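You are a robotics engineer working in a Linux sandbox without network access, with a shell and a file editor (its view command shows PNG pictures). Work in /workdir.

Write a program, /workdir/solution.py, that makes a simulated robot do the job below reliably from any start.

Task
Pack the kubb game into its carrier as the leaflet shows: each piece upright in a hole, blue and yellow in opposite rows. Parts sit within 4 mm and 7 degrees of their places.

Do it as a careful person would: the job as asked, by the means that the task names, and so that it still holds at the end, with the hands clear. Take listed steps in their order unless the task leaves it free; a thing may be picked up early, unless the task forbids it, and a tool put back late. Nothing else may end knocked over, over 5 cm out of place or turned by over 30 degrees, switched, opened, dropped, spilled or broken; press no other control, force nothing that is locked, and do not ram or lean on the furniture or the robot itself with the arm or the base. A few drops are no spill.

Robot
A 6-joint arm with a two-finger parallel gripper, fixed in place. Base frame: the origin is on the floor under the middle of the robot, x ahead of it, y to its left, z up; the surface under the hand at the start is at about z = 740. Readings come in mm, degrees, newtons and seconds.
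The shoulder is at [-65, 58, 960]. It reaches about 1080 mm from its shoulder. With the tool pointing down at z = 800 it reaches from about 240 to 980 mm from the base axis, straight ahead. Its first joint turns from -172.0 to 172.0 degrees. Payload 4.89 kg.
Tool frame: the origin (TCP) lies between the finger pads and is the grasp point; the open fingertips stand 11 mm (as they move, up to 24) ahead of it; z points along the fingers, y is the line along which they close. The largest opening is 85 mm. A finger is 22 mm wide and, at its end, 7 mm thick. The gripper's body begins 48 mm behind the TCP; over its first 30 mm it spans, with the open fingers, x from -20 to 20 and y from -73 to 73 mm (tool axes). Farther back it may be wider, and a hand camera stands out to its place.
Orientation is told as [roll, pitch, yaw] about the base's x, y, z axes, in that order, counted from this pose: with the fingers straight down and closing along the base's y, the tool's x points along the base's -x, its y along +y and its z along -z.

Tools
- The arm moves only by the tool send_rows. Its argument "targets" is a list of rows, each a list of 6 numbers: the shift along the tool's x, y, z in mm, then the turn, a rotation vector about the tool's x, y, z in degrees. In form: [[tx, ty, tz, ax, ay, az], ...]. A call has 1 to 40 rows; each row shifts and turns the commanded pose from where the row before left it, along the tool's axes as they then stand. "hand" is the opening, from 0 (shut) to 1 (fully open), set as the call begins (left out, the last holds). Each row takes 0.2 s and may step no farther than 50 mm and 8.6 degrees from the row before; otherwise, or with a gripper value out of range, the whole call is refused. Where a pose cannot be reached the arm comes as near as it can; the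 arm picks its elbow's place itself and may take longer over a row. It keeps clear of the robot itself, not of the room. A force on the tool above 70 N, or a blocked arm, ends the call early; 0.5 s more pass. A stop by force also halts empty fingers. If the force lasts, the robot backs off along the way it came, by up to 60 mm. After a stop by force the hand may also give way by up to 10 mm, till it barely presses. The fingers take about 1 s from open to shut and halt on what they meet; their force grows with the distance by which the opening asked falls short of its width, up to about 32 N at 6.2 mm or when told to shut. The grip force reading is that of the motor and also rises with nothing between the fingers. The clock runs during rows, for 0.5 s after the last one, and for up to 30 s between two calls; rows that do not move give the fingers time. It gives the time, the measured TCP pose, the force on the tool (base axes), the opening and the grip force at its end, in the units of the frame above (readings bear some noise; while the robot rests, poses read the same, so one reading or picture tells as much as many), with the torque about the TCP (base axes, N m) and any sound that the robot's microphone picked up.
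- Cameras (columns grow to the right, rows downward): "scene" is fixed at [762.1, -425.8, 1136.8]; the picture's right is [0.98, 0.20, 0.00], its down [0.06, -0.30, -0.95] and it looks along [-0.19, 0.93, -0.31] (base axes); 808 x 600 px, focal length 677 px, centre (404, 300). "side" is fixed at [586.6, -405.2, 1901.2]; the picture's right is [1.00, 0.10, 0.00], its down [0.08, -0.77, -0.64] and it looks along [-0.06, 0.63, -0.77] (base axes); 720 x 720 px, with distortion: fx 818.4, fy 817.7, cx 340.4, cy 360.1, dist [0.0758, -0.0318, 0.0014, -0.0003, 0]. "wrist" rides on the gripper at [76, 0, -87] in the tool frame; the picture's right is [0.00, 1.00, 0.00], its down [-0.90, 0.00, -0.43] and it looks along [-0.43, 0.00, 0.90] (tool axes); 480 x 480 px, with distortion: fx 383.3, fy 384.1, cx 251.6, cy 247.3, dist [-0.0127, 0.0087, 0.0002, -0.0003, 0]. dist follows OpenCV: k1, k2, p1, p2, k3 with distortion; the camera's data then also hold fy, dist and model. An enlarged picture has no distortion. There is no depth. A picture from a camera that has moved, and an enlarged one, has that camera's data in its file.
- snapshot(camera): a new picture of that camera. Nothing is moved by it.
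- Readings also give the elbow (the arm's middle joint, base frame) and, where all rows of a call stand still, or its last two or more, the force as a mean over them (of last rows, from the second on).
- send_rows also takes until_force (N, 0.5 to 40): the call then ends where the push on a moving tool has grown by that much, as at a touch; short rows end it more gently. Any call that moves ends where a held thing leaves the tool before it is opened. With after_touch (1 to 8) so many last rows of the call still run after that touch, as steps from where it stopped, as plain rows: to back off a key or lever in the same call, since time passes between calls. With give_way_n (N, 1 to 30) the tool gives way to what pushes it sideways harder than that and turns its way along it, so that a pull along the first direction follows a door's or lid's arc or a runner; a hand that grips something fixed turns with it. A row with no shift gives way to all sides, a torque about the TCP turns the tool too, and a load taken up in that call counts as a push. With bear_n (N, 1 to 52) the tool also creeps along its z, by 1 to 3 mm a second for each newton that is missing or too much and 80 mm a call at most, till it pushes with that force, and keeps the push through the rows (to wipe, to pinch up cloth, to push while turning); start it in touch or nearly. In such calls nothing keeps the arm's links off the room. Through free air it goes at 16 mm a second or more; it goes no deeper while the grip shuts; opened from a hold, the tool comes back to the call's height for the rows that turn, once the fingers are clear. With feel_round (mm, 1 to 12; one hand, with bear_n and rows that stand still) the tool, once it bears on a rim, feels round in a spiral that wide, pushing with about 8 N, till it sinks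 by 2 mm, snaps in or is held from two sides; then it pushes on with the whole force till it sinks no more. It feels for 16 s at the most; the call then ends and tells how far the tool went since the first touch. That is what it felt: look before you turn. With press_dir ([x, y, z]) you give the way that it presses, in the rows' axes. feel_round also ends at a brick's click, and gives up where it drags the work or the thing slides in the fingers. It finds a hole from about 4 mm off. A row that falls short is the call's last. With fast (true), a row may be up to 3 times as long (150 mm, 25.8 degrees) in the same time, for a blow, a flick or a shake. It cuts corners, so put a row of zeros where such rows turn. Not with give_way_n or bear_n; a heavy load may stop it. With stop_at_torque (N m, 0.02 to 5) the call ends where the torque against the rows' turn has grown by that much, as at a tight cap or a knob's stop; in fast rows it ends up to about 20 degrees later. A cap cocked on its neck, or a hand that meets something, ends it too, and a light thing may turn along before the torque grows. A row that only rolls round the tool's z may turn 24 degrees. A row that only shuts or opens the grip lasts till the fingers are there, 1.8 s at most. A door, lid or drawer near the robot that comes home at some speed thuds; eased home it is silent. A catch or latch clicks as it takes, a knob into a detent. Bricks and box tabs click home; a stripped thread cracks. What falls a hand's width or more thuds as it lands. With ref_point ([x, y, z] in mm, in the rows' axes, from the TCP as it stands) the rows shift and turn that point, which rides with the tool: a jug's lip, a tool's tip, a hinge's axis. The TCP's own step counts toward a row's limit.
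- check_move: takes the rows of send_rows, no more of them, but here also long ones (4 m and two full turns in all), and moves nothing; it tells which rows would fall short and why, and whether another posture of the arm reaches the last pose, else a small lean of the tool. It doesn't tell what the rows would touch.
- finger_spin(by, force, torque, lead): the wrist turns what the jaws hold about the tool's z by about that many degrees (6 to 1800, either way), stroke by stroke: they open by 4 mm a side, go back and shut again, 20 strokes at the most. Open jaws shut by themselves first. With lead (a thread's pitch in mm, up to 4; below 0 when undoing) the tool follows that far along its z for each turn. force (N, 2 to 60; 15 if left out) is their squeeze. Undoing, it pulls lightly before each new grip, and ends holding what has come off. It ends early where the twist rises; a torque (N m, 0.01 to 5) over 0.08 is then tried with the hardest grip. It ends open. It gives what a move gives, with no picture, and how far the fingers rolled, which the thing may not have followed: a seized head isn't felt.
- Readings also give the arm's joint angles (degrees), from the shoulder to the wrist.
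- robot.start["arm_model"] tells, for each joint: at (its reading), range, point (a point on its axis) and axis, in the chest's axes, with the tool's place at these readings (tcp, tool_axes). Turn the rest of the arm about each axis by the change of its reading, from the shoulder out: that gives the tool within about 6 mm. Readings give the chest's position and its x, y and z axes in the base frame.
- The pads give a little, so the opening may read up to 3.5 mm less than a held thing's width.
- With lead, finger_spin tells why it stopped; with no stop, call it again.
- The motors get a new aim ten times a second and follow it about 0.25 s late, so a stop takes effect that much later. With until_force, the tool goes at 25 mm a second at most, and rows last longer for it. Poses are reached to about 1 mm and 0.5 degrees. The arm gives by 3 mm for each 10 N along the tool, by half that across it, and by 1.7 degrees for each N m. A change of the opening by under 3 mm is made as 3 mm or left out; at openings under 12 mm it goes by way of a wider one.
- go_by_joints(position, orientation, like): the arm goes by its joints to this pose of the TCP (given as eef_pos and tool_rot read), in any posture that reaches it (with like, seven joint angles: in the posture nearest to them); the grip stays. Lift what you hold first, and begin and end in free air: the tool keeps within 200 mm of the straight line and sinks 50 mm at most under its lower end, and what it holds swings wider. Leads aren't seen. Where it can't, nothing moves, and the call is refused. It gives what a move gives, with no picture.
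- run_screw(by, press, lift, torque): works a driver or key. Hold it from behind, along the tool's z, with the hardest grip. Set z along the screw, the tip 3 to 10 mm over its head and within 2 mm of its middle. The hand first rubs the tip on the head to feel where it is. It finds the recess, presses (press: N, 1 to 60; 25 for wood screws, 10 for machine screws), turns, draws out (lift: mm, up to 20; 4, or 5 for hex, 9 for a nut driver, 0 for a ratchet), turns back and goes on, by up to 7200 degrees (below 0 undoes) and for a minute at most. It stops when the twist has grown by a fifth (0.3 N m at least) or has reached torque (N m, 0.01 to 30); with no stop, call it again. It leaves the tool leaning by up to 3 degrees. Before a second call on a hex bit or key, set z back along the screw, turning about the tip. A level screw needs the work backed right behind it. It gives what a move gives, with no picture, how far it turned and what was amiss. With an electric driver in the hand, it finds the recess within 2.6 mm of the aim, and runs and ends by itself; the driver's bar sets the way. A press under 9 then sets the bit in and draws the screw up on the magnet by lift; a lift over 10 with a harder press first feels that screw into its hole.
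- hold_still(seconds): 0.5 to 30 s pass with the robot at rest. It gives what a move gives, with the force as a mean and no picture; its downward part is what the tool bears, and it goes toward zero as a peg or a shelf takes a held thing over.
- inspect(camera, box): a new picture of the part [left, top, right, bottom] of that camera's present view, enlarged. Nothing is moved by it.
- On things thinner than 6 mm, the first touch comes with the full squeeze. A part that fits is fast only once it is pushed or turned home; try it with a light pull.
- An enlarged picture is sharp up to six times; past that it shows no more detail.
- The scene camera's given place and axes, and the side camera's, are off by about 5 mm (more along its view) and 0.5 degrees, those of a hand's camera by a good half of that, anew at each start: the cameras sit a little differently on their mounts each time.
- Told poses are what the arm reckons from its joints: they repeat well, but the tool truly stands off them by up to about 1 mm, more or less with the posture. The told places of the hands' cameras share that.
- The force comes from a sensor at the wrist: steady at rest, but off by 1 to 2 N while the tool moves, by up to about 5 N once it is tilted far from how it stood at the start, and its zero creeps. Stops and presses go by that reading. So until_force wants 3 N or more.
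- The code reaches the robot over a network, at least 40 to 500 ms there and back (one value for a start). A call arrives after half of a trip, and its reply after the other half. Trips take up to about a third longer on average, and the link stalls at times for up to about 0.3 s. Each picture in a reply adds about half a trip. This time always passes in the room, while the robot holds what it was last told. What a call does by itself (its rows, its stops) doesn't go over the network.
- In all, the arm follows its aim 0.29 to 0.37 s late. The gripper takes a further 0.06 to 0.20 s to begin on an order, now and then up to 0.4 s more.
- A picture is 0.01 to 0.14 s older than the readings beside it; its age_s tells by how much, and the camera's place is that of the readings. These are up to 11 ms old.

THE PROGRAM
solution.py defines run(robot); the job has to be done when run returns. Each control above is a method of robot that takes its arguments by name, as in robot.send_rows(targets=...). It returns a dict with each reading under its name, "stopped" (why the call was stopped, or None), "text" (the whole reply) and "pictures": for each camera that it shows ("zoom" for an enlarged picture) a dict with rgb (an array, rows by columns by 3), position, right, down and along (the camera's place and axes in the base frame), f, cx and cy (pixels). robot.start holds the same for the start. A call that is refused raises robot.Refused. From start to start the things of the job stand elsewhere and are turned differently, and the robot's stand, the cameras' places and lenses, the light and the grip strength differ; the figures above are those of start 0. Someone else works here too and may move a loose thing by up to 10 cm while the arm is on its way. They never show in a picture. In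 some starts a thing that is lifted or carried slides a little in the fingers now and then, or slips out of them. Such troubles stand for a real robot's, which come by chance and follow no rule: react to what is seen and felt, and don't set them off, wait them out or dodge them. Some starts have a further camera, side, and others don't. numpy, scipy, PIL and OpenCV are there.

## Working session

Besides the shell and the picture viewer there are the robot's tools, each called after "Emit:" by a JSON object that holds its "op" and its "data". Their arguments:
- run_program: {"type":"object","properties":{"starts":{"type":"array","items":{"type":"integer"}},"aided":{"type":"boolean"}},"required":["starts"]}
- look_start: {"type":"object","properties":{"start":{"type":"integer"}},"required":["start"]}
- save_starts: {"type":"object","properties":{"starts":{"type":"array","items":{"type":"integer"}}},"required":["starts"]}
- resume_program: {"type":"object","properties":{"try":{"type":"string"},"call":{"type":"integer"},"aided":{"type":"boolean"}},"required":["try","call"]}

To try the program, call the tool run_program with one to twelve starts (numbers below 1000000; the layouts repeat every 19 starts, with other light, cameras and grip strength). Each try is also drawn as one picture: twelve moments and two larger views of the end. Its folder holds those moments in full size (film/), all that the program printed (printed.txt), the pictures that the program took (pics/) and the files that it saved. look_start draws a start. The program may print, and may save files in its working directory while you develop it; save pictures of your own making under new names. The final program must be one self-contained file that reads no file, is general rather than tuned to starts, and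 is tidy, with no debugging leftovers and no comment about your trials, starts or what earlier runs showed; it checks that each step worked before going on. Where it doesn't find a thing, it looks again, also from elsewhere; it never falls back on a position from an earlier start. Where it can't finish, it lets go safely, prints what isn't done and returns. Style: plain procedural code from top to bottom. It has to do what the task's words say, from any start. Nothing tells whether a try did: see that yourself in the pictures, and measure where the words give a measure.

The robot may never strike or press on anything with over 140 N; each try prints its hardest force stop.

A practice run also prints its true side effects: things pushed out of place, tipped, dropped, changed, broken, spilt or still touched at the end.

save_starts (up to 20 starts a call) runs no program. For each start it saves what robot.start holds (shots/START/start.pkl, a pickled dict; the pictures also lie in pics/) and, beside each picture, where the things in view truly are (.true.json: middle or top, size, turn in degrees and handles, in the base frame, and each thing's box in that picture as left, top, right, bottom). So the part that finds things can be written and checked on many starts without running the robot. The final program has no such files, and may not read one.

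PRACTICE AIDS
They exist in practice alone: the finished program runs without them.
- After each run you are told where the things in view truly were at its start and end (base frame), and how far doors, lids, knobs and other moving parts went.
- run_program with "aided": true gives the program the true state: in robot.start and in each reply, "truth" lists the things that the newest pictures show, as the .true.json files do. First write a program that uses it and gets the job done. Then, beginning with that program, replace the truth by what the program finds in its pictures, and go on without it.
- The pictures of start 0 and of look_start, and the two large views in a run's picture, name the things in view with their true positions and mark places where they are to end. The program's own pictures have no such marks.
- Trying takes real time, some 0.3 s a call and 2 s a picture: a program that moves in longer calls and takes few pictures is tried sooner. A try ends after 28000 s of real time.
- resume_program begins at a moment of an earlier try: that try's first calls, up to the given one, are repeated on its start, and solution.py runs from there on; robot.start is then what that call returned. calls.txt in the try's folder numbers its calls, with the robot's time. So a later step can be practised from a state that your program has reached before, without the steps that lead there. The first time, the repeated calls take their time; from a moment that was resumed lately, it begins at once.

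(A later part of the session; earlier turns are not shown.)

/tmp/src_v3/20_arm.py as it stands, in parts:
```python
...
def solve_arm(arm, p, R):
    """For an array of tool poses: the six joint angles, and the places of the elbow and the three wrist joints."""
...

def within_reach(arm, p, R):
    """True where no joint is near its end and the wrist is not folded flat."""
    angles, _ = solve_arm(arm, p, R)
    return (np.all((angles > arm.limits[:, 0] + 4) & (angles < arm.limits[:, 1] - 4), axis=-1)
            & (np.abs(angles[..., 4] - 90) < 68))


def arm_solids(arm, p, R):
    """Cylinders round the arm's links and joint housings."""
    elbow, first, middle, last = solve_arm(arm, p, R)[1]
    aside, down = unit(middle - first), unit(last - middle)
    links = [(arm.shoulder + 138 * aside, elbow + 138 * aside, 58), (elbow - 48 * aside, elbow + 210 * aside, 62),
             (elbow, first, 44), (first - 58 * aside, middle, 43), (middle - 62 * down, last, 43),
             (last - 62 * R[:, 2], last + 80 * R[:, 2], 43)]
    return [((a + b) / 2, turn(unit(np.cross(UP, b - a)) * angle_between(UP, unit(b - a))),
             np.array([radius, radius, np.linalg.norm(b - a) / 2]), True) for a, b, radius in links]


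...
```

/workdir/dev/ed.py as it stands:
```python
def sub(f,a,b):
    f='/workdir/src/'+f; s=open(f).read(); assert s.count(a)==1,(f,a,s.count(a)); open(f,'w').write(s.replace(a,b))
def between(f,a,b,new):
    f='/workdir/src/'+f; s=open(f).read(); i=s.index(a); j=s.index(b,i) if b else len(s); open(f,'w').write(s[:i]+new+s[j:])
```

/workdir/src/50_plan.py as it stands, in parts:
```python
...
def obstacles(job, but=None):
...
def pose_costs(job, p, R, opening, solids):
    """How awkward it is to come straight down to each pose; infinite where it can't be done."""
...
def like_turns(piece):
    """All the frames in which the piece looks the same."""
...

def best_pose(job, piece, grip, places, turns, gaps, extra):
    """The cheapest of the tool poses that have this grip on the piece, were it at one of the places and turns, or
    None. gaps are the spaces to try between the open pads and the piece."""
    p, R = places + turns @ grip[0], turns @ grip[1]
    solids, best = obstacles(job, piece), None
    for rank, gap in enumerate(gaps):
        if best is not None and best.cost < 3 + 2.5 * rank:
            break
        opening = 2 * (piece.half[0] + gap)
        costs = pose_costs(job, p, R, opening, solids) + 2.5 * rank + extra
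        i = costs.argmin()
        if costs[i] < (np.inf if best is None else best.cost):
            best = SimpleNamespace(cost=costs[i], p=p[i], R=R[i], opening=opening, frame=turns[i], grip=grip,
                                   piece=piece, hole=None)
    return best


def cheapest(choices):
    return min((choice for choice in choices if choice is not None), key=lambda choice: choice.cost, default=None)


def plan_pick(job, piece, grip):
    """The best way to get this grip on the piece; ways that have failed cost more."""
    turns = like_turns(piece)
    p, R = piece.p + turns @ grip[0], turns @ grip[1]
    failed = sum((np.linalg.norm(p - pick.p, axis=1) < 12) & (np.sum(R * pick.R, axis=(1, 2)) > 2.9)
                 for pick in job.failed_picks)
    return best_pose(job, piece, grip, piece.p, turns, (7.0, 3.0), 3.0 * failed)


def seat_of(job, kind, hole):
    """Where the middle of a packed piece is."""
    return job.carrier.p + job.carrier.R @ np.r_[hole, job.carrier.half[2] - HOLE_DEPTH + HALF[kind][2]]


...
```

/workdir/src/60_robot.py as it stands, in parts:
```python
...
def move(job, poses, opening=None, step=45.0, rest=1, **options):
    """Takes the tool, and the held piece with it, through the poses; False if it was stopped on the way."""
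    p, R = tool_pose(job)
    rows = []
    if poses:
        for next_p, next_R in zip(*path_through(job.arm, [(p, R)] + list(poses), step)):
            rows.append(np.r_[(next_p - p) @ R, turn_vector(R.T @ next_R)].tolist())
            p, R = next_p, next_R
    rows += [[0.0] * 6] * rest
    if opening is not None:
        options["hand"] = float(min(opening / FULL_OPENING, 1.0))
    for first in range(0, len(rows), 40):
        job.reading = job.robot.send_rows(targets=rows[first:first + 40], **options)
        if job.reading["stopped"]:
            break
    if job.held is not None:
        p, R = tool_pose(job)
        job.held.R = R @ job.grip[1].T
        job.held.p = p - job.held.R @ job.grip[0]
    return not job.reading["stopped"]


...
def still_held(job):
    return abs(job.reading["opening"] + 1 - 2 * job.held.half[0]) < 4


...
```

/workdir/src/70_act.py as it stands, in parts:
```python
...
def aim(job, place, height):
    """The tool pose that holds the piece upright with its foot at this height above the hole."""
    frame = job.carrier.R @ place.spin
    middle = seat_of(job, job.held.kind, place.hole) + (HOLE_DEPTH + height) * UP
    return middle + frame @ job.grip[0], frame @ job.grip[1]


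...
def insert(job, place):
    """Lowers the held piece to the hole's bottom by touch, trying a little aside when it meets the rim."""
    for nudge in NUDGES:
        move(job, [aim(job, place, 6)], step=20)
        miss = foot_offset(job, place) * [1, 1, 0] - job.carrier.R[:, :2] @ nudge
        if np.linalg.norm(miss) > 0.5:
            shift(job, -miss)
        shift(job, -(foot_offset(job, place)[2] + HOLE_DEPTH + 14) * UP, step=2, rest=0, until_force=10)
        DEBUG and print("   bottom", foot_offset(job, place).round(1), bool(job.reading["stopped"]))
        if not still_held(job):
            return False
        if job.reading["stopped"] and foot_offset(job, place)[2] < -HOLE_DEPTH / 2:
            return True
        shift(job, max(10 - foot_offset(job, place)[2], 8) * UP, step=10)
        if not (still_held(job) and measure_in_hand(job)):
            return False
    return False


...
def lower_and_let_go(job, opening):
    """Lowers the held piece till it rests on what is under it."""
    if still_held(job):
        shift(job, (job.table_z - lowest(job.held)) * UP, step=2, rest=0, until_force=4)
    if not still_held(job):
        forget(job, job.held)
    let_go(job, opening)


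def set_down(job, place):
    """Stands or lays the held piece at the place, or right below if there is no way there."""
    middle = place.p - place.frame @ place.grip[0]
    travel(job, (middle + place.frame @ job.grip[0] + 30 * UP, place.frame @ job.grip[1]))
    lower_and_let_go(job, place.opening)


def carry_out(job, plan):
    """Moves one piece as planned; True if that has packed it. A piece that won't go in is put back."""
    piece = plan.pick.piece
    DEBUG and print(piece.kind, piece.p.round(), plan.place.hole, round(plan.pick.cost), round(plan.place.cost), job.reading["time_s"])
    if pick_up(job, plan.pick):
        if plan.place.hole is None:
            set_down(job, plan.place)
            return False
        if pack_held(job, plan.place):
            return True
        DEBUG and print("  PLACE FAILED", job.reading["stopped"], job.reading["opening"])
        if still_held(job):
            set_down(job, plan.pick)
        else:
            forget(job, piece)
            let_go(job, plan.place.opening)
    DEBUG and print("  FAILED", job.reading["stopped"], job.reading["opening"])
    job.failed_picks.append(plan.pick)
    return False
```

```bash
cd /workdir && cp -r src /tmp/src_v4 && cat dev/ed.py dev/t9.py && cat src/30_vision.py
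```

```text
def sub(f,a,b):
    f='/workdir/src/'+f; s=open(f).read(); assert s.count(a)==1,(f,a,s.count(a)); open(f,'w').write(s.replace(a,b))
def between(f,a,b,new):
    f='/workdir/src/'+f; s=open(f).read(); i=s.index(a); j=s.index(b,i) if b else len(s); open(f,'w').write(s[:i]+new+s[j:])
exec(open('/workdir/dev/lib.py').read())
IM=[]
for s in sys.argv[1:]:
    if s.isdigit():
        K=pickle.load(open(f'/workdir/dev/world{s}.pkl','rb')); st=pickle.load(open(f'/workdir/shots/{s}/start.pkl','rb'))
        job=SimpleNamespace(rng=np.random.default_rng(0),arm=read_arm(st),carrier=K[0],leaflet=K[1],pieces=K[2:],table_z=K[0].p[2]-20)
        B=np.array([p.p for p in job.pieces if p.kind in ('yellow','blue') and abs(lowest(p)-job.table_z-8)<2]);B[:,2]=job.table_z+8;job.board_spots=B+5*unit(B.mean(0)-B);job.holes=assign_holes(job)
    else:
        job=SimpleNamespace(**load_run(s)[0][0][2]); st=pickle.load(open(f'/workdir/shots/{int(s.split("start")[1])%19}/start.pkl','rb'))
    job.failed_picks=[]; job.whole_view={'scene':make_view(st['pictures']['scene'],'scene',np.zeros(6),[])}
    t0=time.time(); out=[]
    for kind in ORDER:
        while len(out)<30:
            P=[p for p in job.pieces if p.kind==kind and p.hole is None]
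            if not P: break
            pl=plan_step(job,P)
            if pl is None:
                out.append(kind+'-NONE'); IM.append(topview(job,P[0].p)); pc=P[0]; h=free_holes(job,kind)[0]
            else:
                pc,h=pl.pick.piece,pl.place.hole
                sk=np.vstack([hand_skin(2*pc.half[0]),(skin_of(solids_of([pc]),12)-pl.pick.p)@pl.pick.R])
                r=plan_route(job,(pl.pick.p+LIFT*UP,pl.pick.R),(pl.place.p+(2*pc.half[2]+30)*UP,pl.place.R),sk,obstacles(job,pc))
                c=f"{pl.pick.cost:.0f}/{pl.place.cost:.0f}"+('!R' if r is None else '')
                if h is None:
                    pc.R=pl.place.frame; pc.p=pl.place.p-pc.R@pl.place.grip[0]; out.append(f'ASIDE-{pc.kind}'+c); continue
                c+='*' if h!=free_holes(job,kind)[0] else ''
                out.append(kind[:2]+c if max(pl.pick.cost,pl.place.cost)>5.5 or r is None else '.')
            pc.hole=h; pc.p=seat_of(job,kind,h); pc.R=job.carrier.R
    print(s,'yaw',round((heading(job.carrier.R[:,0])-heading(job.carrier.p-job.arm.shoulder))%180),round(time.time()-t0),'s',' '.join(out),flush=True)
IM and sheet(IM,3)
# ---------------------------------------------------------------- pictures

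def make_view(picture, camera, mount, blockers):
    """A picture ready for measuring. mount is the camera's correction (shift and turn in its own axes)."""
    rgb = picture["rgb"]
    if picture.get("dist") is not None:
        lens = np.array([[picture["f"], 0, picture["cx"]], [0, picture["fy"], picture["cy"]], [0, 0, 1]])
        rgb = cv2.undistort(rgb, lens, np.array(picture["dist"], float))
    rgb = cv2.GaussianBlur(rgb.astype(np.float32), (0, 0), 0.8)
    opponent = np.array([[0.4, 0.45, 0.15], [1.0, -1.0, 0.0], [0.3, 0.3, -0.6]], np.float32)
    view = SimpleNamespace(camera=camera, rgb=rgb, tones=rgb @ opponent.T, tints={}, f=picture["f"], blockers=blockers,
                           centre=np.array([picture["cx"], picture["cy"]]), mount=mount,
                           told_p=np.array(picture["position"], float),
                           told_R=turn(turn_vector(np.array([picture[k] for k in ("right", "down", "along")]).T)))
    place_view(view, np.zeros(6))
    return view


def place_view(view, extra):
    shift = view.mount + extra
    view.p, view.R = view.told_p + view.told_R @ shift[:3], view.told_R @ turn(shift[3:])


def project(view, points):
    local = (points - view.p) @ view.R
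    return local[..., :2] / np.maximum(local[..., 2:], 1.0) * view.f + view.centre


def in_picture(view, pixels, border):
    return np.all((pixels > border) & (pixels < np.array(view.rgb.shape[1::-1]) - 1 - border), axis=-1)


def sample(image, pixels):
    """The image at a two-dimensional array of pixel positions."""
    return cv2.remap(image, pixels.astype(np.float32), None, cv2.INTER_LINEAR, borderMode=cv2.BORDER_REPLICATE)


# ---------------------------------------------------------------- fitting shapes to edges

def straight_edge(middle, along, half_length, outward, weight):
    """Edge samples as rows of (point, tangent, outward direction, weight)."""
    count = max(2, min(int(half_length / 2), 30))
    rows = np.tile(np.r_[middle, along, outward, weight], (count, 1))
    rows[:, :3] += np.outer(np.linspace(2 - half_length, half_length - 2, count), along)
    return rows


def round_edge(middle, radius, count):
    angles = np.linspace(0, 2 * np.pi, count, endpoint=False)
    outward = np.c_[np.cos(angles), np.sin(angles), np.zeros(count)]
    return np.c_[middle + radius * outward, np.cross(UP, outward), outward, np.ones(count)]


def box_edges(half, eye):
    """The edges of a box with rounded corners that face the eye; those inside its outline count less."""
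    axes, rows = np.eye(3), []
    for k, a, b in itertools.product(range(3), (-1, 1), (-1, 1)):
        i, j = (k + 1) % 3, (k + 2) % 3
        faces = int(a * eye[i] > half[i]) + int(b * eye[j] > half[j])
        if faces:
            corner = a * axes[i] + b * axes[j]
            at = corner * (half - ROUNDING)
            across = (eye - at)[j] * axes[i] - (eye - at)[i] * axes[j]
            outward = unit(corner if faces == 2 else across * np.sign(across @ corner))
            rows.append(straight_edge(at + ROUNDING * outward, axes[k], half[k], outward, 1 if faces == 1 else 0.3))
    return rows


def baton_edges(half, eye):
    radius = half[0]
    toward = unit(eye * [1, 1, 0])
    near = min(radius / np.hypot(eye[0], eye[1]), 1.0)
    rows = []
    for side in (-1, 1):
        outward = near * toward + side * np.sqrt(1 - near ** 2) * np.cross(UP, toward)
        rows.append(straight_edge(radius * outward, UP, half[2] - BEVEL, outward, 1))
        rim = round_edge(side * (half[2] - BEVEL) * UP, radius - BEVEL, 20)
        faces = (rim[:, 6:9] @ eye > radius).astype(int) + int(side * eye[2] > half[2])
        corner = rim[:, 6:9] + side * UP
        across = np.cross(rim[:, 3:6], eye - rim[:, :3])
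        across *= np.sign(np.sum(across * corner, axis=1, keepdims=True))
        rim[:, 6:9] = unit(np.where(faces[:, None] == 2, corner, across))
        rim[:, :3] += BEVEL * rim[:, 6:9]
        rim[faces == 2, 9] = 0.3
        rows.append(rim[faces > 0])
    return rows


def carrier_edges(half):
    """The rims of the carrier's top and of its holes; outward points away from the bright top."""
    top, rows = half[2] * UP, []
    for outward in np.array([[1.0, 0, 0], [0, 1, 0], [-1, 0, 0], [0, -1, 0]]):
        along = np.cross(UP, outward)
        rows.append(straight_edge(top + outward * half, along, abs(along @ half), outward, 1))
        for hole in BLOCK_HOLES + [KING_HOLE]:
            size = HALF["king" if hole == KING_HOLE else "blue"][0] + PLAY
            rows.append(straight_edge(top + np.r_[hole, 0] + outward * size, along, size, -outward, 1)[::2])
    for hole in BATON_HOLES:
        rows.append(round_edge(top + np.r_[hole, 0], -HALF["baton"][0] - PLAY, 14))
    return rows


def visible_edges(thing, view, others):
    """Points, tangents, outward directions and weights of the edges that this view should show."""
    eye = (view.p - thing.p) @ thing.R
    if thing.kind == "carrier":
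        rows = carrier_edges(thing.half)
    elif thing.kind == "baton":
        rows = baton_edges(thing.half, eye)
    else:
        rows = box_edges(thing.half, eye)
    rows = np.vstack(rows)
    points = thing.p + rows[:, :3] @ thing.R.T
    seen = in_picture(view, project(view, points), 6)
    seen &= ~hidden_by(solids_of(t for t in others if t is not thing) + view.blockers, view.p, points, 2.0)
    if thing.kind == "king":
        seen &= ~hidden_by(solids_of([thing])[1:], view.p, points, 1.0)
    return points[seen], rows[seen, 3:6] @ thing.R.T, rows[seen, 6:9] @ thing.R.T, rows[seen, 9]


def edge_frames(view, points, tangents, outward):
    """Pixel, direction along and direction out of each edge sample."""
    pixels = project(view, points)
    along = unit(project(view, points + tangents) - pixels)
    normal = along[..., ::-1] * [1, -1]
    flip = np.sum(normal * (project(view, points + outward) - pixels), axis=-1, keepdims=True) < 0
    return pixels, along, np.where(flip, -normal, normal)


def edge_strength(kind, inner, outer):
    """Contrast between the tones on both sides of an edge."""
    strength = np.linalg.norm(inner - outer, axis=-1)
    return strength * np.where(inner[..., 0] > outer[..., 0], 1.0, 0.5) if kind == "carrier" else strength


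def match_edges(thing, view, others, reach):
    """Seeks the picture's edge within reach (mm) of each model edge. Gives the points, the pixel offsets, their
    change per mm that the point moves, the weights and the sharpness (0 to 1) of what was found."""
    points, tangents, outward, weights = visible_edges(thing, view, others)
    if not len(points):
        return points, np.zeros(0), points, weights, weights
    pixels, along, normal = edge_frames(view, points, tangents, outward)
    local = (points - view.p) @ view.R
    scale = view.f / local[:, 2:]
    limit = np.clip(reach * scale, 2.0, 30.0)
    steps = np.arange(-np.ceil(limit.max()) - 2, np.ceil(limit.max()) + 2.1, 0.5)
    line = pixels[:, None] + steps[:, None] * normal[:, None]
    tones = np.mean([sample(view.tones, line + k * along[:, None]) for k in (-2, -1, 0, 1, 2)], axis=0)
    strength = edge_strength(thing.kind, tones[:, :-4], tones[:, 4:])
    left, mid, right, steps = strength[:, :-2], strength[:, 1:-1], strength[:, 2:], steps[3:-3]
    contrast = mid / (tones[:, 3:-3, 0] + 40)
    merit = contrast * ((mid >= left) & (mid > right) & (np.abs(steps) <= limit)) * np.exp(-(steps / limit) ** 2)
    best = (np.arange(len(points)), merit.argmax(axis=1))
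    bend = np.maximum(2 * mid[best] - left[best] - right[best], 1e-6)
    offsets = steps[best[1]] + np.clip(0.25 * (right[best] - left[best]) / bend, -0.5, 0.5)
    sharpness = np.clip((contrast[best] - 0.015) / 0.06, 0, 1) * (merit[best] > 0)
    slope = np.c_[normal, -np.sum(normal * local[:, :2], axis=1) / local[:, 2]] * scale @ view.R.T
    return points, offsets, slope, weights, sharpness


def freedom(shift, tilt, axes=np.eye(3)):
    """A thing's likely error as columns of (shift, turn), given along and about the axes."""
    return np.kron(np.eye(2), axes) * np.r_[shift, tilt]


def fit(loose, views, others, reaches, view_error=None, mount_error=None):
    """Moves things till their edges lie on those of the pictures (robust least squares).

    loose holds pairs of a thing and its freedom. view_error and mount_error give, by camera, how far (mm, degrees)
    a single picture's place and the camera's mount may be corrected as well. Light and blur make a piece look a
    little stouter or slimmer, so each picture has an unknown for that too.
    """
    if not views:
        return
    mounts = {view.camera: view.mount for view in views}
    starts = [(thing.p.copy(), thing.R.copy()) for thing, _ in loose]
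    first_mounts = {camera: mount.copy() for camera, mount in mounts.items()}
    view_size = {camera: np.repeat((view_error or {}).get(camera, (0, 0)), 3) for camera in mounts}
    mount_size = {camera: np.repeat((mount_error or {}).get(camera, (0, 0)), 3) for camera in mounts}
    mount_slot = {camera: len(loose) + len(views) + i for i, camera in enumerate(mounts)}
    state = np.zeros((len(loose) + len(views) + len(mounts), 7))
    for reach in reaches:
        rows, misses, weights, limits = [], [], [], []
        for (i, (thing, free)), (j, view) in itertools.product(enumerate(loose), enumerate(views)):
            points, offsets, slope, weight, sharpness = match_edges(thing, view, others, reach)
            block = np.zeros((len(points),) + state.shape)
            block[:, i, :6] = np.c_[slope, np.radians(np.cross(points - thing.p, slope))] @ free
            swell = np.linalg.norm(slope, axis=1) * (0.0 if thing.kind == "carrier" else 0.3) * (weight == 1)
            by_camera = -np.c_[slope @ view.R, np.radians(np.cross(points - view.p, slope)) @ view.R]
            block[:, len(loose) + j, :6] = by_camera * view_size[view.camera]
            block[:, len(loose) + j, 6] = swell
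            block[:, mount_slot[view.camera], :6] = by_camera * mount_size[view.camera]
            rows.append(block.reshape(len(points), state.size))
            misses.append(offsets - swell * state[len(loose) + j, 6])
            weights.append(weight * sharpness)
            limits.append(np.maximum(0.3 * reach * np.linalg.norm(slope, axis=1), 0.6))
        rows, misses, weights, limits = (np.concatenate(a) for a in (rows, misses, weights, limits))
        step = np.zeros(state.size)
        for widen in (3, 2, 1, 1):
            weighted = rows.T * (weights / (1 + ((misses - rows @ step) / (widen * limits)) ** 2) ** 2)
            step = np.linalg.solve(weighted @ rows + np.eye(state.size), weighted @ misses - state.ravel())
        state += step.reshape(state.shape)
        for (thing, free), (p, R), amount in zip(loose, starts, state[:, :6]):
            thing.p, thing.R = p + free[:3] @ amount, turn(free[3:] @ amount) @ R
        for camera, mount in mounts.items():
            mount[:] = first_mounts[camera] + state[mount_slot[camera], :6] * mount_size[camera]
        for view, amount in zip(views, state[len(loose):, :6]):
            place_view(view, amount * view_size[view.camera])


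def edge_support(thing, views, others):
    """The share of the thing's expected edges that the pictures show, and how many samples that rests on."""
    found = total = 0.0
    for view in views:
        _, offsets, slope, weights, sharpness = match_edges(thing, view, others, 1.5)
        limit = np.maximum(np.linalg.norm(slope, axis=1), 1.2)
        found += np.sum(weights * sharpness * (np.abs(offsets) < limit))
        total += weights.sum()
    return found / max(total, 1.0), total
```

```bash
cd /workdir && cat src/40_find.py
```

```text
# ---------------------------------------------------------------- finding things

def make_grid(middle, radius, cell):
    return SimpleNamespace(corner=np.array(middle[:2]) - radius, cell=cell, size=int(2 * radius / cell))


def from_above(view, image, grid, z):
    """The image laid onto the level plane at height z."""
    plane = np.c_[[grid.cell, 0, 0], [0, grid.cell, 0], np.r_[grid.corner, z] - view.p]
    lens = np.array([[view.f, 0, view.centre[0]], [0, view.f, view.centre[1]], [0, 0, 1]])
    return cv2.warpPerspective(image, lens @ view.R.T @ plane, (grid.size, grid.size),
                               flags=cv2.INTER_LINEAR | cv2.WARP_INVERSE_MAP)


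def spot_carrier(view, grid, z):
    """The best match of the pattern of dark holes in one picture, as (score, carrier)."""
    light = cv2.GaussianBlur(from_above(view, np.log(view.rgb[..., 0] + 15), grid, z), (0, 0), 2.5 / grid.cell)
    seen = from_above(view, np.ones(view.rgb.shape[:2], np.float32), grid, z) > 0.99
    around = [cv2.GaussianBlur(a.astype(np.float32), (0, 0), 25 / grid.cell) for a in (light * seen, seen)]
    detail = np.clip((light - around[0] / (around[1] + 1e-6)) / 0.3, -1, 1) * seen
    ticks = np.arange(-int(180 / grid.cell), int(180 / grid.cell) + 1) * grid.cell
    best = (-1.0, None)
    for yaw in range(0, 180, 3):
        local = np.stack(np.meshgrid(ticks, ticks), axis=-1) @ turn(yaw * UP)[:2, :2]
        top = np.all(np.abs(local) < HALF["carrier"][:2], axis=-1)
        holes = np.abs(local).max(axis=-1) < HALF["king"][0] + PLAY
        for hole in BLOCK_HOLES:
            holes |= np.abs(local - hole).max(axis=-1) < HALF["blue"][0] + PLAY
        for hole in BATON_HOLES:
            holes |= np.linalg.norm(local - hole, axis=-1) < HALF["baton"][0] + PLAY
        pattern = (top & ~holes) / np.sum(top & ~holes) - holes / holes.sum()
        _, score, _, cell = cv2.minMaxLoc(cv2.filter2D(detail, -1, pattern / 2, borderType=cv2.BORDER_CONSTANT))
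        if score > best[0]:
            middle = np.r_[grid.corner + np.array(cell) * grid.cell, z - HALF["carrier"][2]]
            best = (score, make_thing("carrier", middle, turn(yaw * UP)))
    return best


def find_carrier(views, grid, z):
    """The carrier as the clearest of the views shows it, or None."""
    return max([(0.35, None)] + [spot_carrier(view, grid, z) for view in views], key=lambda spotted: spotted[0])[1]


def tint(rgb, kind):
    """An image that is higher, by about 1, on a thing of this kind than around it."""
    r, g, b = cv2.split(rgb)
    if kind == "blue":
        return np.clip((b + 0.5 * g - 1.5 * r) / (g + 25) / 0.5, -0.3, 1.2)
    if kind == "king":
        return np.clip((r - 1.6 * g) / (r + 30) / 0.25, -0.2, 1.2)
    hue, richness = (g - b) / np.maximum(r - b, 20), (r - b) / (r + 10)
    table = np.prod(np.clip([(g - 0.75 * r - 0.25 * b - 4) / (0.15 * np.abs(r - b) + 6), (250 - r) / 10,
                             (0.65 - richness) / 0.1], 0, 1), axis=0)
    if kind == "leaflet":
        return np.maximum(np.log(np.minimum(r, 1.3 * b) + 30) / 0.3 - 14.5, -1) * (1 - table)
    light = np.log((g + 10) / 150)
    yellow = 14 * np.clip(hue, 0.3, 0.7) + 6 * richness + (2 * light - 8.9 if kind == "yellow" else 4.5 * light - 10.5)
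    return np.maximum(yellow, -0.5) * (1 - table) * np.clip(richness / 0.2, 0, 1)


def masked_tints(views, kind, known):
    """Each view's tint, with NaN where the robot or a thing that is already known covers the picture."""
    images = []
    for view in views:
        if kind not in view.tints:
            view.tints[kind] = cv2.GaussianBlur(tint(view.rgb, kind), (0, 0), 0.8)
        image = view.tints[kind].copy()
        for p, R, half, _ in solids_of(t for t in known if t.kind != "carrier") + view.blockers:
            corners = p + (CORNERS * half) @ R.T
            if np.all((corners - view.p) @ view.R[:, 2] > 10):
                cv2.fillConvexPoly(image, cv2.convexHull(project(view, corners).astype(np.int32)), np.nan)
        image[[0, -1]] = image[:, [0, -1]] = np.nan
        images.append(image)
    return images


def outline_contrast(kind, p, R, view, image, gap):
    """For many poses: the contrast between gap mm inside and outside the outline, summed along it, and its length."""
    half = np.array(HALF[kind], float)
    if kind == "baton":
        across = unit(np.cross(view.p - p, R[..., 2]))
        R, half = np.stack([across, np.cross(R[..., 2], across), R[..., 2]], axis=-1), half * [1, 0.75, 1]
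    eye = np.einsum("ni,nij->nj", view.p - p, R)
    near, facing = np.where(eye > 0, half, -half), np.abs(eye) > half
    ends = np.zeros((len(p), 6, 2, 3))
    for n, (i, j, k) in enumerate(itertools.permutations(range(3))):
        ends[:, n, :, i] = near[:, i, None]
        ends[:, n, :, j] = np.where(facing[:, i], -near[:, j], near[:, j])[:, None]
        ends[:, n, :, k] = np.outer(facing[:, i] | facing[:, j], [-half[k], half[k]])
    ends = project(view, p[:, None] + ends.reshape(-1, 12, 3) @ R.transpose(0, 2, 1)).astype(np.float32)
    first, along = ends[:, ::2], ends[:, 1::2] - ends[:, ::2]
    scale = (view.f / ((p - view.p) @ view.R[:, 2]))[:, None].astype(np.float32)
    length = np.hypot(along[..., 0], along[..., 1]) + 1e-6
    normal = along[..., ::-1] * np.float32([1, -1])
    side = np.sign(np.einsum("nei,nei->ne", normal, first - project(view, p)[:, None].astype(np.float32)))
    normal *= (side * gap * scale / length)[..., None]
    count = 12 if kind == "leaflet" else 4
    total, seen = np.zeros(len(p)), np.zeros(len(p))
    for share in (np.arange(count, dtype=np.float32) + 0.5) / count:
        contrast = sample(image, first + share * along - normal) - sample(image, first + share * along + normal)
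        weight = np.minimum(length / scale, 90) / count * np.isfinite(contrast)
        total += np.sum(weight * np.tanh(1.5 * np.nan_to_num(contrast)), axis=1)
        seen += weight.sum(axis=1)
    return total, seen


def tint_scores(kind, views, images, p, R, gap):
    """For many poses: how well the thing's tint fills its outline."""
    total, seen = np.zeros(len(p)), np.zeros(len(p))
    for view, image in zip(views, images):
        inside = np.flatnonzero(in_picture(view, project(view, p), -250 if kind == "leaflet" else -20))
        for first in range(0, len(inside), 10000):
            chunk = inside[first:first + 10000]
            contrast, length = outline_contrast(kind, p[chunk], R[chunk], view, image, gap)
            total[chunk] += contrast
            seen[chunk] += length
    return total / (seen + 120)


def edge_field(view):
    """The picture's edges, each pixel as the cosine and sine of twice the edge's angle."""
    rgb = np.clip(100 * np.log(view.rgb / 25 + 1), 0, 255)
    dx, dy = (cv2.Sobel(rgb, cv2.CV_32F, *order) for order in ((1, 0), (0, 1)))
    doubled = unit(np.dstack([np.sum(dy * dy - dx * dx, axis=2), np.sum(-2 * dx * dy, axis=2)]))
    return doubled * (cv2.Canny(rgb.astype(np.uint8), 12, 28, L2gradient=True) > 0)[..., None]


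def edge_scores(models, p, R, gap):
    """For many poses: how well the thing's edges run along those of the pictures, give or take gap mm."""
    scores = np.zeros(len(p))
    for view, field, ends, weights in models:
        blur = 0.6 * gap * view.f / np.linalg.norm(p[0] - view.p)
        field = cv2.GaussianBlur(field, (0, 0), blur) * np.float32(2.5 * blur)
        for first in range(0, len(p), 4000):
            chunk = slice(first, first + 4000)
            pixels, ahead = (project(view, p[chunk, None] + end @ R[chunk].transpose(0, 2, 1)) for end in ends)
            x, y = np.moveaxis(unit(ahead - pixels), -1, 0)
            found = sample(field, pixels)
            scores[chunk] += np.clip(found[..., 0] * (x * x - y * y) + found[..., 1] * 2 * x * y, 0, 0.9) @ weights
    return scores


def climb(score, p, R, stages, vary):
    """Improves the best poses of different places by random steps; a stage is (gap, how many go on)."""
    for gap, count in stages:
        order = np.argsort(-score(p, R, gap))
        cells = np.c_[p[order] // (3 * gap), np.abs(R[order, 2, 2]) // 0.34]
        keep = order[np.sort(np.unique(cells, axis=0, return_index=True)[1])[:count]]
        p, R = p[keep], R[keep]
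        for _ in range(3):
            steps = vary(24 * len(p)) * gap
            steps[::24] = 0
            p, R = np.repeat(p, 24, axis=0) + steps[:, :3], turn(steps[:, 3:]) @ np.repeat(R, 24, axis=0)
            scores = score(p, R, gap)
            best = scores.reshape(-1, 24).argmax(axis=1) + np.arange(0, len(p), 24)
            p, R, scores = p[best], R[best], scores[best]
    return [(scores[i], p[i], R[i]) for i in np.argsort(-scores)]


def seek_nearby(thing, views, others, pivot, spread):
    """Finds a thing that may have shifted, and turned about pivot, by up to spread (given like a freedom)."""
    rng = np.random.default_rng(0)
    models = []
    for view in views:
        points, tangents, _, weights = visible_edges(thing, view, others)
        some = slice(None, None, len(points) // 100 + 1)
        if len(points):
            ends = [(end[some] - thing.p) @ thing.R for end in (points, points + tangents)]
            models.append((view, edge_field(view), ends, weights[some]))
    moves = rng.uniform(-1, 1, (30000 if thing.kind == "carrier" else 5000, 6)) @ spread.T
    turns = turn(moves[:, 3:])
    free = unit(spread.T).T * np.repeat([0.6, 40 / thing.half.max()], 3)
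    found = climb(functools.partial(edge_scores, models), pivot + turns @ (thing.p - pivot) + moves[:, :3],
                  turns @ thing.R, ((4, 40), (2, 15), (1, 6)), lambda count: rng.normal(size=(count, 6)) @ free.T)
    start, trials = thing.p, []
    for _, thing.p, thing.R in [(0, thing.p, thing.R)] + found[:4]:
        fit([(thing, 3 * free)], views, others, (2.5, 1.5, 1), VIEW_ERROR)
        share, samples = edge_support(thing, views, others)
        doubt = 0.004 * min(np.linalg.norm(thing.p - start), 25)
        trials.append((share * samples / (samples + 10) - doubt, thing.p, thing.R))
    _, thing.p, thing.R = max(trials, key=lambda trial: trial[0])


def find_leaflet(views, carrier, shoulder):
    """The leaflet on its stand, which the hand has to keep clear of, or None."""
    rng = np.random.default_rng(0)
    lean = turn([-LEAFLET_LEAN, 0, 0])
    p = carrier.p + rng.uniform(-550, 550, (150000, 3)) * [1, 1, 0]
    p[:, 2] += HALF["leaflet"][2] * lean[2, 2] - carrier.half[2] + 2
    R = turn(np.outer(heading(p - shoulder) - 90 + rng.uniform(-45, 45, len(p)), UP)) @ lean
    images = masked_tints(views, "leaflet", [])
    best = (0.2, None)
    for score, *pose in climb(functools.partial(tint_scores, "leaflet", views, images), p, R,
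                              ((14, 300), (8, 100), (4, 12)), lambda n: rng.normal(size=(n, 6)) * [1, 1, 0, 0, 0, 0.3]):
        leaflet = make_thing("leaflet", *pose)
        fit([(leaflet, freedom((8, 8, 2), (0.2, 0.2, 3)))], views, [], (8, 5, 3, 2), VIEW_ERROR)
        best = max(best, (score * edge_support(leaflet, views, [])[0], leaflet), key=lambda pair: pair[0])
    return best[1]


def seed_poses(kind, views, images, grid, table_z, on_board, rng):
    """Standing, lying and, unless on_board, leaning poses where the pictures agree on the piece's tint."""
    half = HALF[kind]
    if on_board:
        heights = table_z + BOARD + np.array(half[:1] if kind == "baton" else half[1:])
    else:
        heights = table_z + half[0] + np.arange(4, 125, 10)
    votes, counts = np.zeros((2, len(heights), grid.size, grid.size), np.float32)
    for view, image in zip(views, images):
        seen = np.isfinite(image).astype(np.float32)
        width = int(110 * view.f / np.linalg.norm(view.p - np.r_[grid.corner + grid.size * grid.cell / 2, table_z]))
        around = cv2.blur(np.nan_to_num(image), (width, width)) / (cv2.blur(seen, (width, width)) + 1e-6)
        both = np.dstack([np.tanh(2 * np.nan_to_num(image - around)), seen])
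        for level, z in enumerate(heights):
            laid = from_above(view, both, grid, z)
            votes[level] += laid[..., 0]
            counts[level] += laid[..., 1]
    chance = np.maximum(votes / (counts + 0.7), 1e-3).astype(float).ravel() ** 4
    level, row, column = np.unravel_index(rng.choice(len(chance), 60000, p=chance / chance.sum()), votes.shape)
    p = np.c_[grid.corner + (np.c_[column, row] + rng.uniform(-0.5, 0.5, (len(row), 2))) * grid.cell, heights[level]]
    if on_board:
        posture = 1 - level
    else:
        posture = rng.choice(3, len(p), p=(0.05, 0.55, 0.4) if kind == "baton" else (0.25, 0.35, 0.4))
    tilt = np.choose(posture, [0.0, 90.0, rng.uniform(10, 90, len(p))])
    roll = np.where(rng.random(len(p)) < 0.4 * (posture == 2), rng.uniform(0, 90, len(p)), 0)
    R = Rotation.from_euler("ZXZ", np.c_[rng.uniform(0, 360, len(p)), tilt, roll], degrees=True).as_matrix()
    above = p[:, 2] - np.abs(R[:, 2]) @ half > table_z - 8
    return p[above], R[above]


def lowest(thing):
    if thing.kind == "baton":
        return thing.p[2] - abs(thing.R[2, 2]) * thing.half[2] - np.hypot(*thing.R[2, :2]) * thing.half[0]
    return thing.p[2] - np.abs(thing.R[2]) @ thing.half


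def levelling_turn(piece):
    """The least turn that makes the piece stand or lie level."""
    axis = piece.R[:, np.argmax(np.abs(piece.R[2]))]
    if piece.kind == "baton" and abs(piece.R[2, 2]) < 0.71:
        axis = unit(UP - piece.R[2, 2] * piece.R[:, 2])
    axis = axis * np.sign(axis[2])
    return unit(np.cross(axis, UP)) * angle_between(axis, UP)


def turn_crown_up(king, views, table_z):
    """Turns the king's own z toward the end that shows the yellow crown and has room for it."""
    votes = []
    for flip in (0, 180):
        studs = np.array([s[0] for s in solids_of([make_thing("king", king.p, king.R @ turn([flip, 0, 0]))])[1:]])
        values = [0.0]
        for view in views:
            pixels = project(view, studs)
            seen = in_picture(view, pixels, 2) & ~hidden_by(solids_of([king])[:1] + view.blockers, view.p, studs, 1.0)
            values += list(tint(sample(view.rgb, pixels[None]), "yellow")[0][seen])
        votes.append((studs[:, 2].min() > table_z + 2.5, np.mean(values)))
    if votes[1] > votes[0]:
        king.R = king.R @ turn([180, 0, 0])


def piece_support(piece, views, others):
    """How well edges and tint bear a loose piece out, from 0 to 1, and how many samples that rests on."""
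    share, samples = edge_support(piece, views, others)
    images = masked_tints(views, piece.kind, [t for t in others if t is not piece])
    contrast, length = sum((np.ravel(outline_contrast(piece.kind, piece.p[None], piece.R[None], view, image, 3.5))
                            for view, image in zip(views, images)), np.zeros(2))
    return (share + (contrast + 50 * share) / (length + 50)) / 2, samples


def refine_piece(piece, views, others, table_z):
    """Fits a roughly placed piece and gives its support. Resting level on a board, the table or the carrier is
    preferred to any other pose."""
    views = [view for view in views if in_picture(view, project(view, piece.p), -60)]
    p, R, level = piece.p, piece.R, levelling_turn(piece)
    trials = []
    for floor, weight in ((BOARD, 1.0), (0, 0.92), (2 * HALF["carrier"][2], 0.88), (None, 0.85)):
        piece.p, piece.R, free = p, R, freedom((4, 4, 4), (5, 5, 5))
        if floor is not None:
            piece.R, free = turn(level) @ R, freedom((4, 4, 0.1), (0.05, 0.05, 5))
            if np.linalg.norm(level) > 15 or abs(table_z + floor - lowest(piece)) > 14:
                continue
            piece.p = p + (table_z + floor - lowest(piece)) * UP
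        fit([(piece, free)], views, others, (6, 4, 3, 2, 1.5), VIEW_ERROR)
        share, samples = piece_support(piece, views, others)
        trials.append((weight * share * samples / (samples + 8), piece.p, piece.R, share, samples))
    _, piece.p, piece.R, share, samples = max(trials, key=lambda trial: trial[0])
    return share, samples


def is_possible(piece, views, others, table_z):
    """True if two pictures or more show the piece, and it rests on something without cutting into it."""
    height = lowest(piece) - table_z
    return (sum(len(visible_edges(piece, view, others)[0]) > 15 for view in views) > 1 and height > -4
            and (height < BOARD + 5 or overlaps(piece, others, -5)) and not overlaps(piece, others, 4))


def find_pieces(kind, wanted, views, known, grid, table_z, on_board, least):
    """Up to so many pieces of one kind, other than the known things, within the grid and with at least this support."""
    rng = np.random.default_rng([len(views), len(known), int(100 * least)])
    found = []

    def vary(count):
        steps = rng.normal(size=(count, 6)) * np.repeat([0.6, 45 / HALF[kind][2]], 3)
        steps[::1 if on_board else 2, 2:5] = 0
        steps[::2, 5] *= 1 if kind == "baton" else 2
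        return steps

    while len(found) < wanted:
        before = len(found)
        images = masked_tints(views, kind, known + found)
        p, R = seed_poses(kind, views, images, grid, table_z, on_board, rng)
        tried = []
        stages = (7, 200), (4.5, 100), (3, 60)
        for score, *pose in climb(functools.partial(tint_scores, kind, views, images), p, R, stages, vary):
            piece = make_thing(kind, *pose)
            if len(found) == wanted or score < least - 0.25 or len(tried) > wanted + 8:
                break
            if overlaps(piece, known + found, 8) or any(np.linalg.norm(piece.p - q) < 5 for q in tried):
                continue
            tried.append(piece.p)
            share, samples = refine_piece(piece, views, known + found, table_z)
            DEBUG and print("   cand", kind, on_board, least, round(score, 2), round(share, 2), round(samples), piece.p.round(), piece.R[:, 2].round(2))
            if share * samples / (samples + 40) > least and is_possible(piece, views, known + found, table_z):
                found.append(piece)
                if kind == "king":
                    turn_crown_up(piece, views, table_z)
        if len(found) == before:
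            break
    return found
```

```bash
cd /workdir && python - <<'EOF'
exec(open('dev/ed.py').read())
between('20_arm.py','def within_reach','def arm_solids','''def within_reach(arm, p, R):
    """True where no joint is near its end, and the wrist is neither folded flat nor next to the robot's column."""
    angles, joints = solve_arm(arm, p, R)
    x, y, _ = np.moveaxis(joints[..., 2, :] - arm.shoulder, -1, 0)
    return (np.all((angles > arm.limits[:, 0] + 4) & (angles < arm.limits[:, 1] - 4), axis=-1)
            & (angles[..., 4] > 22) & (angles[..., 4] < 140)
            & (np.hypot(x, y) > 195) & (np.hypot(np.maximum(x - 50, 0), np.maximum(np.abs(y) - 240, 0)) > 90))


''')
between('50_plan.py','def best_pose','def cheapest','''def best_pose(job, piece, grip, places, turns, gaps, extra=0.0):
    """The cheapest of the tool poses that have this grip on the piece, were it at one of the places and turns, or
    None. gaps are the spaces to try between the open pads and the piece. Poses that have failed cost more."""
    p, R = places + turns @ grip[0], turns @ grip[1]
    failures = sum((np.linalg.norm(p - pose.p, axis=1) < 12) & (np.sum(R * pose.R, axis=(1, 2)) > 2.9)
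                   for pose in job.failed_poses)
    solids, best = obstacles(job, piece), None
    for rank, gap in enumerate(gaps):
        if best is not None and best.cost < 3 + 2.5 * rank:
            break
        opening = 2 * (piece.half[0] + gap)
        costs = pose_costs(job, p, R, opening, solids) + 2.5 * rank + 3.0 * failures + extra
        i = costs.argmin()
        if costs[i] < (np.inf if best is None else best.cost):
            best = SimpleNamespace(cost=costs[i], p=p[i], R=R[i], opening=opening, frame=turns[i], grip=grip,
                                   piece=piece, hole=None)
    return best


''')
between('50_plan.py','def plan_pick','def seat_of','''def plan_pick(job, piece, grip):
    return best_pose(job, piece, grip, piece.p, like_turns(piece), (7.0, 3.0))


''')
sub('60_robot.py','''False if it was stopped on the way."""''','''False if it was stopped or fell short."""''')
sub('60_robot.py','''        if job.reading["stopped"]:
            break
''','''        arrived = not job.reading["stopped"] and "out of reach" not in job.reading["text"]
        if not arrived:
            break
''')
sub('60_robot.py','''    return not job.reading["stopped"]''','''    return arrived''')
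sub('70_act.py','''        if still_held(job):
            set_down(job, plan.pick)''','''        if still_held(job):
            job.failed_poses.append(plan.place)
            set_down(job, plan.pick)''')
sub('70_act.py','job.failed_picks.append','job.failed_poses.append')
sub('90_run.py','failed_picks=[]','failed_poses=[]')
sub('70_act.py','''        move(job, [aim(job, place, 6)], step=20)
''','''        if not move(job, [aim(job, place, 6)], step=20):
            return False
''')
EOF
sed -i 's/job.failed_picks=\[\]/job.failed_poses=[]/' dev/t9.py; sh mk.sh; cat dev/lib.py | head -40; ls dev/world* runs
```

```text
import glob,pickle,json,sys,time
ROUND=1.5;BEVEL=2.0
for f in sorted(glob.glob('/workdir/src/[0-8]*.py')): exec(compile(open(f).read(),f,'exec'))
np.set_printoptions(precision=2,suppress=True,linewidth=170)
def draw(view,things,others=None,s=1,gam=.8):
    im=cv2.resize((255*(np.clip(view.rgb,0,255)[...,::-1]/255)**gam).astype('uint8'),None,fx=s,fy=s,interpolation=cv2.INTER_CUBIC)
    for t in things:
        P,_,_,w=visible_edges(t,view,things if others is None else others)
        for u,k in zip(project(view,P),w):
            cv2.circle(im,tuple((((u+.5)*s-.5)*16).round().astype(int)),16,(0,255,0) if k==1 else (255,0,255),-1,cv2.LINE_AA,4)
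    return im
def sheet(ims,n,name='a',h=None):
    h=h or ims[0].shape[0]
    ims=[cv2.resize(i,(int(i.shape[1]*h/i.shape[0]),h),interpolation=cv2.INTER_AREA) for i in ims]
    rows=[np.hstack(ims[i:i+n]) for i in range(0,len(ims),n)]
    W=max(r.shape[1] for r in rows)
    cv2.imwrite(f'/workdir/pics/{name}.jpg',np.vstack([np.pad(r,((0,0),(0,W-r.shape[1]),(0,0))) for r in rows]),[1,90])
def truth(s):
    seen={}
    for f in glob.glob(f'/workdir/shots/{s}/pics/*.true.json'):
        for t in json.load(open(f))['things']: seen[(t['name'],tuple(t['centre']))]=t
    return list(seen.values())
def load(s):
    c,L=pickle.load(open(f'/workdir/runs/004_start{s}/log.pkl','rb'))
    M={k:np.zeros(6) for k in ('wrist','scene')}
    V=[make_view(l['pic'],l['cam'],M[l['cam']],hand_solids(*l['tool'],l['opening'])) for l in L]
    for v,l in zip(V,L): v.tag=l['tag']
    return c,V
SETS=[0,1,3,5,7,8,10,11,12,13,14,17]
def calib(V):
    C=[v for v in V if v.tag=='cal']
    sc,c=spot_carrier(C[1],make_grid(C[1].p,500,3),780)
    fit([(c,freedom((10,10,3),(.05,.05,3)))],C[1:],[],(10,8,6,4,3,2,1.5,1,1),{'wrist':(.3,.06)},{'wrist':(3,.4)})
    _,d=spot_carrier(C[0],make_grid(c.p,300,2),c.p[2]+20)
    off=(project(C[0],d.p+20*UP)-project(C[0],c.p+20*UP))/C[0].f
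    C[0].mount[3:5]=np.degrees([off[1],-off[0]]); place_view(C[0],np.zeros(6))
    fit([(c,np.zeros((6,6)))],C[:1],[],(4,3,3,2,1.5,1,1),None,{'scene':(8,.5)})
    for v in V: place_view(v,np.zeros(6))
    return c,C
def topview(job,mid,rad=260,sc=1.0,hands=()):
dev/world0.pkl
dev/world1.pkl
dev/world10.pkl
dev/world11.pkl
dev/world12.pkl
dev/world13.pkl
dev/world14.pkl
dev/world17.pkl
dev/world3.pkl
dev/world5.pkl
dev/world7.pkl
dev/world8.pkl

runs:
002_start0
003_start0
004_start0
004_start1
004_start10
004_start11
004_start12
004_start13
004_start14
004_start17
004_start3
004_start5
004_start7
004_start8
005_start0
005_start1
006_start0
007_start1
007_start2
007_start4
008_start25
008_start27
008_start28
008_start34
008_start35
008_start37
013_start101
013_start108
013_start121
013_start126
013_start134
013_start138
013_start153
013_start166
014_start101
014_start108
014_start134
014_start166
014_start34
014_start35
015_start190
015_start192
015_start193
015_start195
015_start197
015_start200
015_start201
015_start202
016_start201
017_start14
017_start201
```

```bash
cd /workdir && export OMP_NUM_THREADS=1; (python dev/t9.py 0 1 3 5 7 8 10 11 12 13 14 17 008_start25 008_start27 008_start28 008_start37 > /tmp/a.txt 2>&1 &  python dev/t9.py $(cd runs; ls -d 014_* 015_*) > /tmp/b.txt 2>&1; wait); cat /tmp/a.txt /tmp/b.txt
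```

```text
0 yaw 7 5 s . . . . . . . . . . . . . . . . .
1 yaw 14 4 s . . . . . . . . . . . . . ba4/6 . . .
3 yaw 156 5 s . . . . ASIDE-blue1/3 . . . . . . . . . . . . .
5 yaw 166 6 s . . . ye7/2 ASIDE-blue1/3 . . . . . . . . . . . . .
7 yaw 86 5 s . . . ye4/7 ye3/12 . . . . . . . . . . . .
8 yaw 2 5 s . . . ASIDE-blue2/5 . . . . . . . . . . . . . baton-NONE
10 yaw 85 6 s . . . . ASIDE-blue1/3 ye5/7 . . . . . . . . ba3/6 . . .
11 yaw 161 8 s . . . ASIDE-blue1/3 . ASIDE-blue1/3 ye4/12 . . . . bl2/12 . . . . . ba3/2!R ba2/4!R
12 yaw 75 5 s . . . . ASIDE-blue1/4!R ye6/2 . . . . . . . . . . . .
13 yaw 74 6 s . . . ASIDE-blue1/4 . ASIDE-yellow2/5 . . . . . . . . . . . . .
14 yaw 18 6 s . . . . ASIDE-blue1/3 . . . . . . . . . ba2/6 . . .
17 yaw 174 6 s . . . . ASIDE-blue1/3 . . . . . . . . . . . . .
008_start25 yaw 12 6 s . . . ASIDE-blue1/4 . . . . . . . . . . ba4/6 . . .
008_start27 yaw 2 7 s . . . ASIDE-blue2/5 . . . . . . . . . . . . baton-NONE .
008_start28 yaw 1 6 s . . . ASIDE-blue1/3 . . . . . . . . . . . . . .
008_start37 yaw 16 6 s . . . . ye5/7 . . . . . . . . . . . .
014_start101 yaw 12 7 s . . . ASIDE-blue1/3 . . . . . . . . . . ba3/6 . . .
014_start108 yaw 74 6 s . . . ASIDE-blue1/4 . ASIDE-yellow2/5 . . . . . . . . . . . . .
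014_start134 yaw 14 5 s . . . . . . . . . . . . . ba4/6 . . .
014_start166 yaw 19 6 s . . . . ASIDE-blue1/3 . . . . . . . . . ba3/11 . . .
014_start34 yaw 69 7 s . . . . ASIDE-blue1/3 ASIDE-blue1/4 . . . . . . . . . . . . .
014_start35 yaw 180 5 s . . . . ASIDE-blue1/3 . . . . . . . . . . . .
015_start190 yaw 7 5 s . . . . . . . . . . . . . . . . .
015_start192 yaw 81 7 s . . . . ASIDE-blue1/3 . . . . . . . . . . . . .
015_start193 yaw 156 5 s . . . . ASIDE-blue1/3 . . . . . . . . . . . . .
015_start195 yaw 166 6 s . . . ye7/2 ASIDE-blue1/3 . . . . . . . . . . . . .
015_start197 yaw 86 5 s . . . ye4/7 ye3/12 . . . . . . . . . . . .
015_start200 yaw 85 6 s . . . . ASIDE-blue1/3 ye5/7 . . . . . . . . ba3/6 . . .
015_start201 yaw 161 8 s . . . ASIDE-blue1/3 . ASIDE-blue1/3 ye4/12 . . . . bl2/12 . . . . ba2/2!R . ba2/4!R
015_start202 yaw 75 6 s . . . . ASIDE-blue1/4!R . . . . . . . . . . . . .
```

```bash
cd /workdir && export OMP_NUM_THREADS=1; for v in "s/< 140)/< 158)/" "s/> 195)/> 0)/" "s/0)) > 90)/0)) > -1)/"; do cp src/20_arm.py /tmp/arm_keep.py; sed -i "$v" src/20_arm.py; echo "$v"; python dev/t9.py 8 11 12; cp /tmp/arm_keep.py src/20_arm.py; done
```

```text
s/< 140)/< 158)/
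8 yaw 2 6 s . . . ASIDE-blue2/5 . . . . . . . . . . . . . baton-NONE
11 yaw 161 8 s . . . ASIDE-blue1/3 . ASIDE-blue1/3 ye4/12 . . . . bl2/12 . . . . . ba3/2!R ba2/4!R
12 yaw 75 6 s . . . . ASIDE-blue1/4!R ye6/2 . . . . . . . . . . . .
s/> 195)/> 0)/
8 yaw 2 6 s . . . ASIDE-blue2/5 . . . . . . . . . . . . . baton-NONE
11 yaw 161 9 s . . . ASIDE-blue1/3 . ASIDE-blue1/3 ye4/12 . . . . bl2/12 . . . . . ba3/2!R ba2/4!R
12 yaw 75 6 s . . . . ASIDE-blue1/4!R ye6/2 . . . . . . . . . . . .
s/0)) > 90)/0)) > -1)/
8 yaw 2 6 s . . . ASIDE-blue2/5 . . . . . . . . . . . . . baton-NONE
11 yaw 161 8 s . . . ASIDE-blue1/3 . ASIDE-blue1/3 . . . . . . . . . . . . .
12 yaw 75 6 s . . . . ASIDE-blue1/4!R ye6/2 . . . . . . . . . . . .
```

```bash
cd /workdir && export OMP_NUM_THREADS=1; cp src/20_arm.py /tmp/arm_keep.py; cp /tmp/src_v4/20_arm.py src/;  python dev/t9.py 12 8 008_start27; cp /tmp/arm_keep.py src/20_arm.py; grep -E "baton|no plan" runs/008_start27/log.txt | grep -v cand | head -20;  sed -n '/^def topview/,$p' dev/lib.py
```

```text
12 yaw 75 6 s . . . . ASIDE-blue1/4!R ye6/2 . . . . . . . . . . . .
8 yaw 2 6 s . . . ASIDE-blue2/5 . . . . . . . . . . . . . baton-NONE
008_start27 yaw 2 8 s . . . ASIDE-blue2/5 . . . . . . . . . . ba6/3 . baton-NONE .
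[47]   doubt baton [949. 305. 751.] 0.09 77.0 0.88 [4.4 2.6 7.7]
[313] baton [778. 195. 759.] (126, 0) 3 2 484.2
[327] baton [822. 223. 759.] (126, 0) 3 2 508.4
[352] baton [778. 195. 759.] (88, 0) 4 2 546.3
[378] baton [910. 279. 759.] (50, 0) 5 2 585.1
[410] baton [953. 308. 759.] (-50, 0) 4 2 633.6
[433] no plan baton 2
[440]   doubt baton [723. 150. 751.] 0.39 328.7 0.59 [-3.2 -3.8  8. ]
[440] no plan baton 2
[447] no plan baton 2
[454] no plan baton 2
[467] baton [734. 167. 759.] (-88, 0) 2 2 730.9
[490] baton [866. 251. 759.] (-126, 0) 2 2 768.7
def topview(job,mid,rad=260,sc=1.0,hands=()):
    n=int(2*rad*sc); im=np.full((n,n,3),255,np.uint8)
    Q=turn((90-heading(job.carrier.p-job.arm.shoulder))*UP)
    def px(P):
        q=(P-mid)@Q.T; return np.c_[n/2+q[:,0]*sc,n/2-q[:,1]*sc].astype(np.int32)
    col=dict(yellow=(0,200,230),blue=(200,80,0),king=(0,0,200),baton=(120,160,190),carrier=(170,200,220),leaflet=(200,200,200))
    for t in [job.carrier,job.leaflet]+job.pieces:
        if t is None: continue
        h=cv2.convexHull(px(skin_of(solids_of([t]),6)));cv2.fillConvexPoly(im,h,col[t.kind]);cv2.polylines(im,[h],True,(0,0,0))
    if hasattr(job,'board_spots'): cv2.polylines(im,[cv2.convexHull(px(job.board_spots))],True,(0,200,0))
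    for h in hands:
        for sol in hand_solids(*h): cv2.polylines(im,[cv2.convexHull(px(skin_of([sol],6)))],True,(255,0,255))
    return im
def load_run(d):
    N,VI=pickle.load(open(f'/workdir/runs/{d}/notes.pkl','rb'))
    F=dict(zip(sorted(c for c in VI if c),sorted(glob.glob(f'/workdir/runs/{d}/pics/*_zoom.png'),key=lambda f:int(f.split('/')[-1].split('_')[0]))))
    def view(call,mounts):
        cam,bl=VI[call]; f=F[call][:-4]
        pic=json.load(open(f+'.json')); pic['rgb']=cv2.imread(f+'.png')[...,::-1]
        if len(bl)==20:
            R=bl[15][1]; bl=bl[:16]+arm_solids(N[0][2]['arm'],bl[15][0]+195*R[:,2],R)
        return make_view(pic,cam,mounts[cam],bl)
    return N,view
def true_points(run):
    T=truth(int(run.split('start')[1])%19)
    B=np.array([t['centre'] for t in T if 'block' in t['name']]); S=np.array(sorted(t['centre'] for t in T if 'baton' in t['name']))
    return B,np.vstack([S,S[-1]+(S[-1]-S[0])/4])
def judge(run,pieces):
    B,S=true_points(run); bad=[]; e=0
    for p in pieces:
        if p.kind=='king':
            if p.R[2,2]<.99 or abs(p.p[2]-815.5)>3: bad.append(f'king{p.p[2]:.0f},{p.R[2,2]:.1f}')
            continue
        d=np.linalg.norm((S if p.kind=='baton' else B)-p.p,axis=1).min()
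        if d>4: bad.append(f'{p.kind[:2]}{d:.0f}')
        else: e=max(e,d)
    return f'n={len(pieces)} err={e:.1f} '+' '.join(bad)
def survey_data(run):
    N,view=load_run(run)
    tag,call,d,_,_,M=N[0]; job=SimpleNamespace(**d)
    VI=pickle.load(open(f'/workdir/runs/{run}/notes.pkl','rb'))[1]
    return job,[view(c,M) for c in sorted(VI) if 0<c<=call]
RUNS=[r.split('/')[-1] for r in sorted(glob.glob('/workdir/runs/00[78]_start*')+glob.glob('/workdir/runs/013_start*'))]+['005_start0']
```

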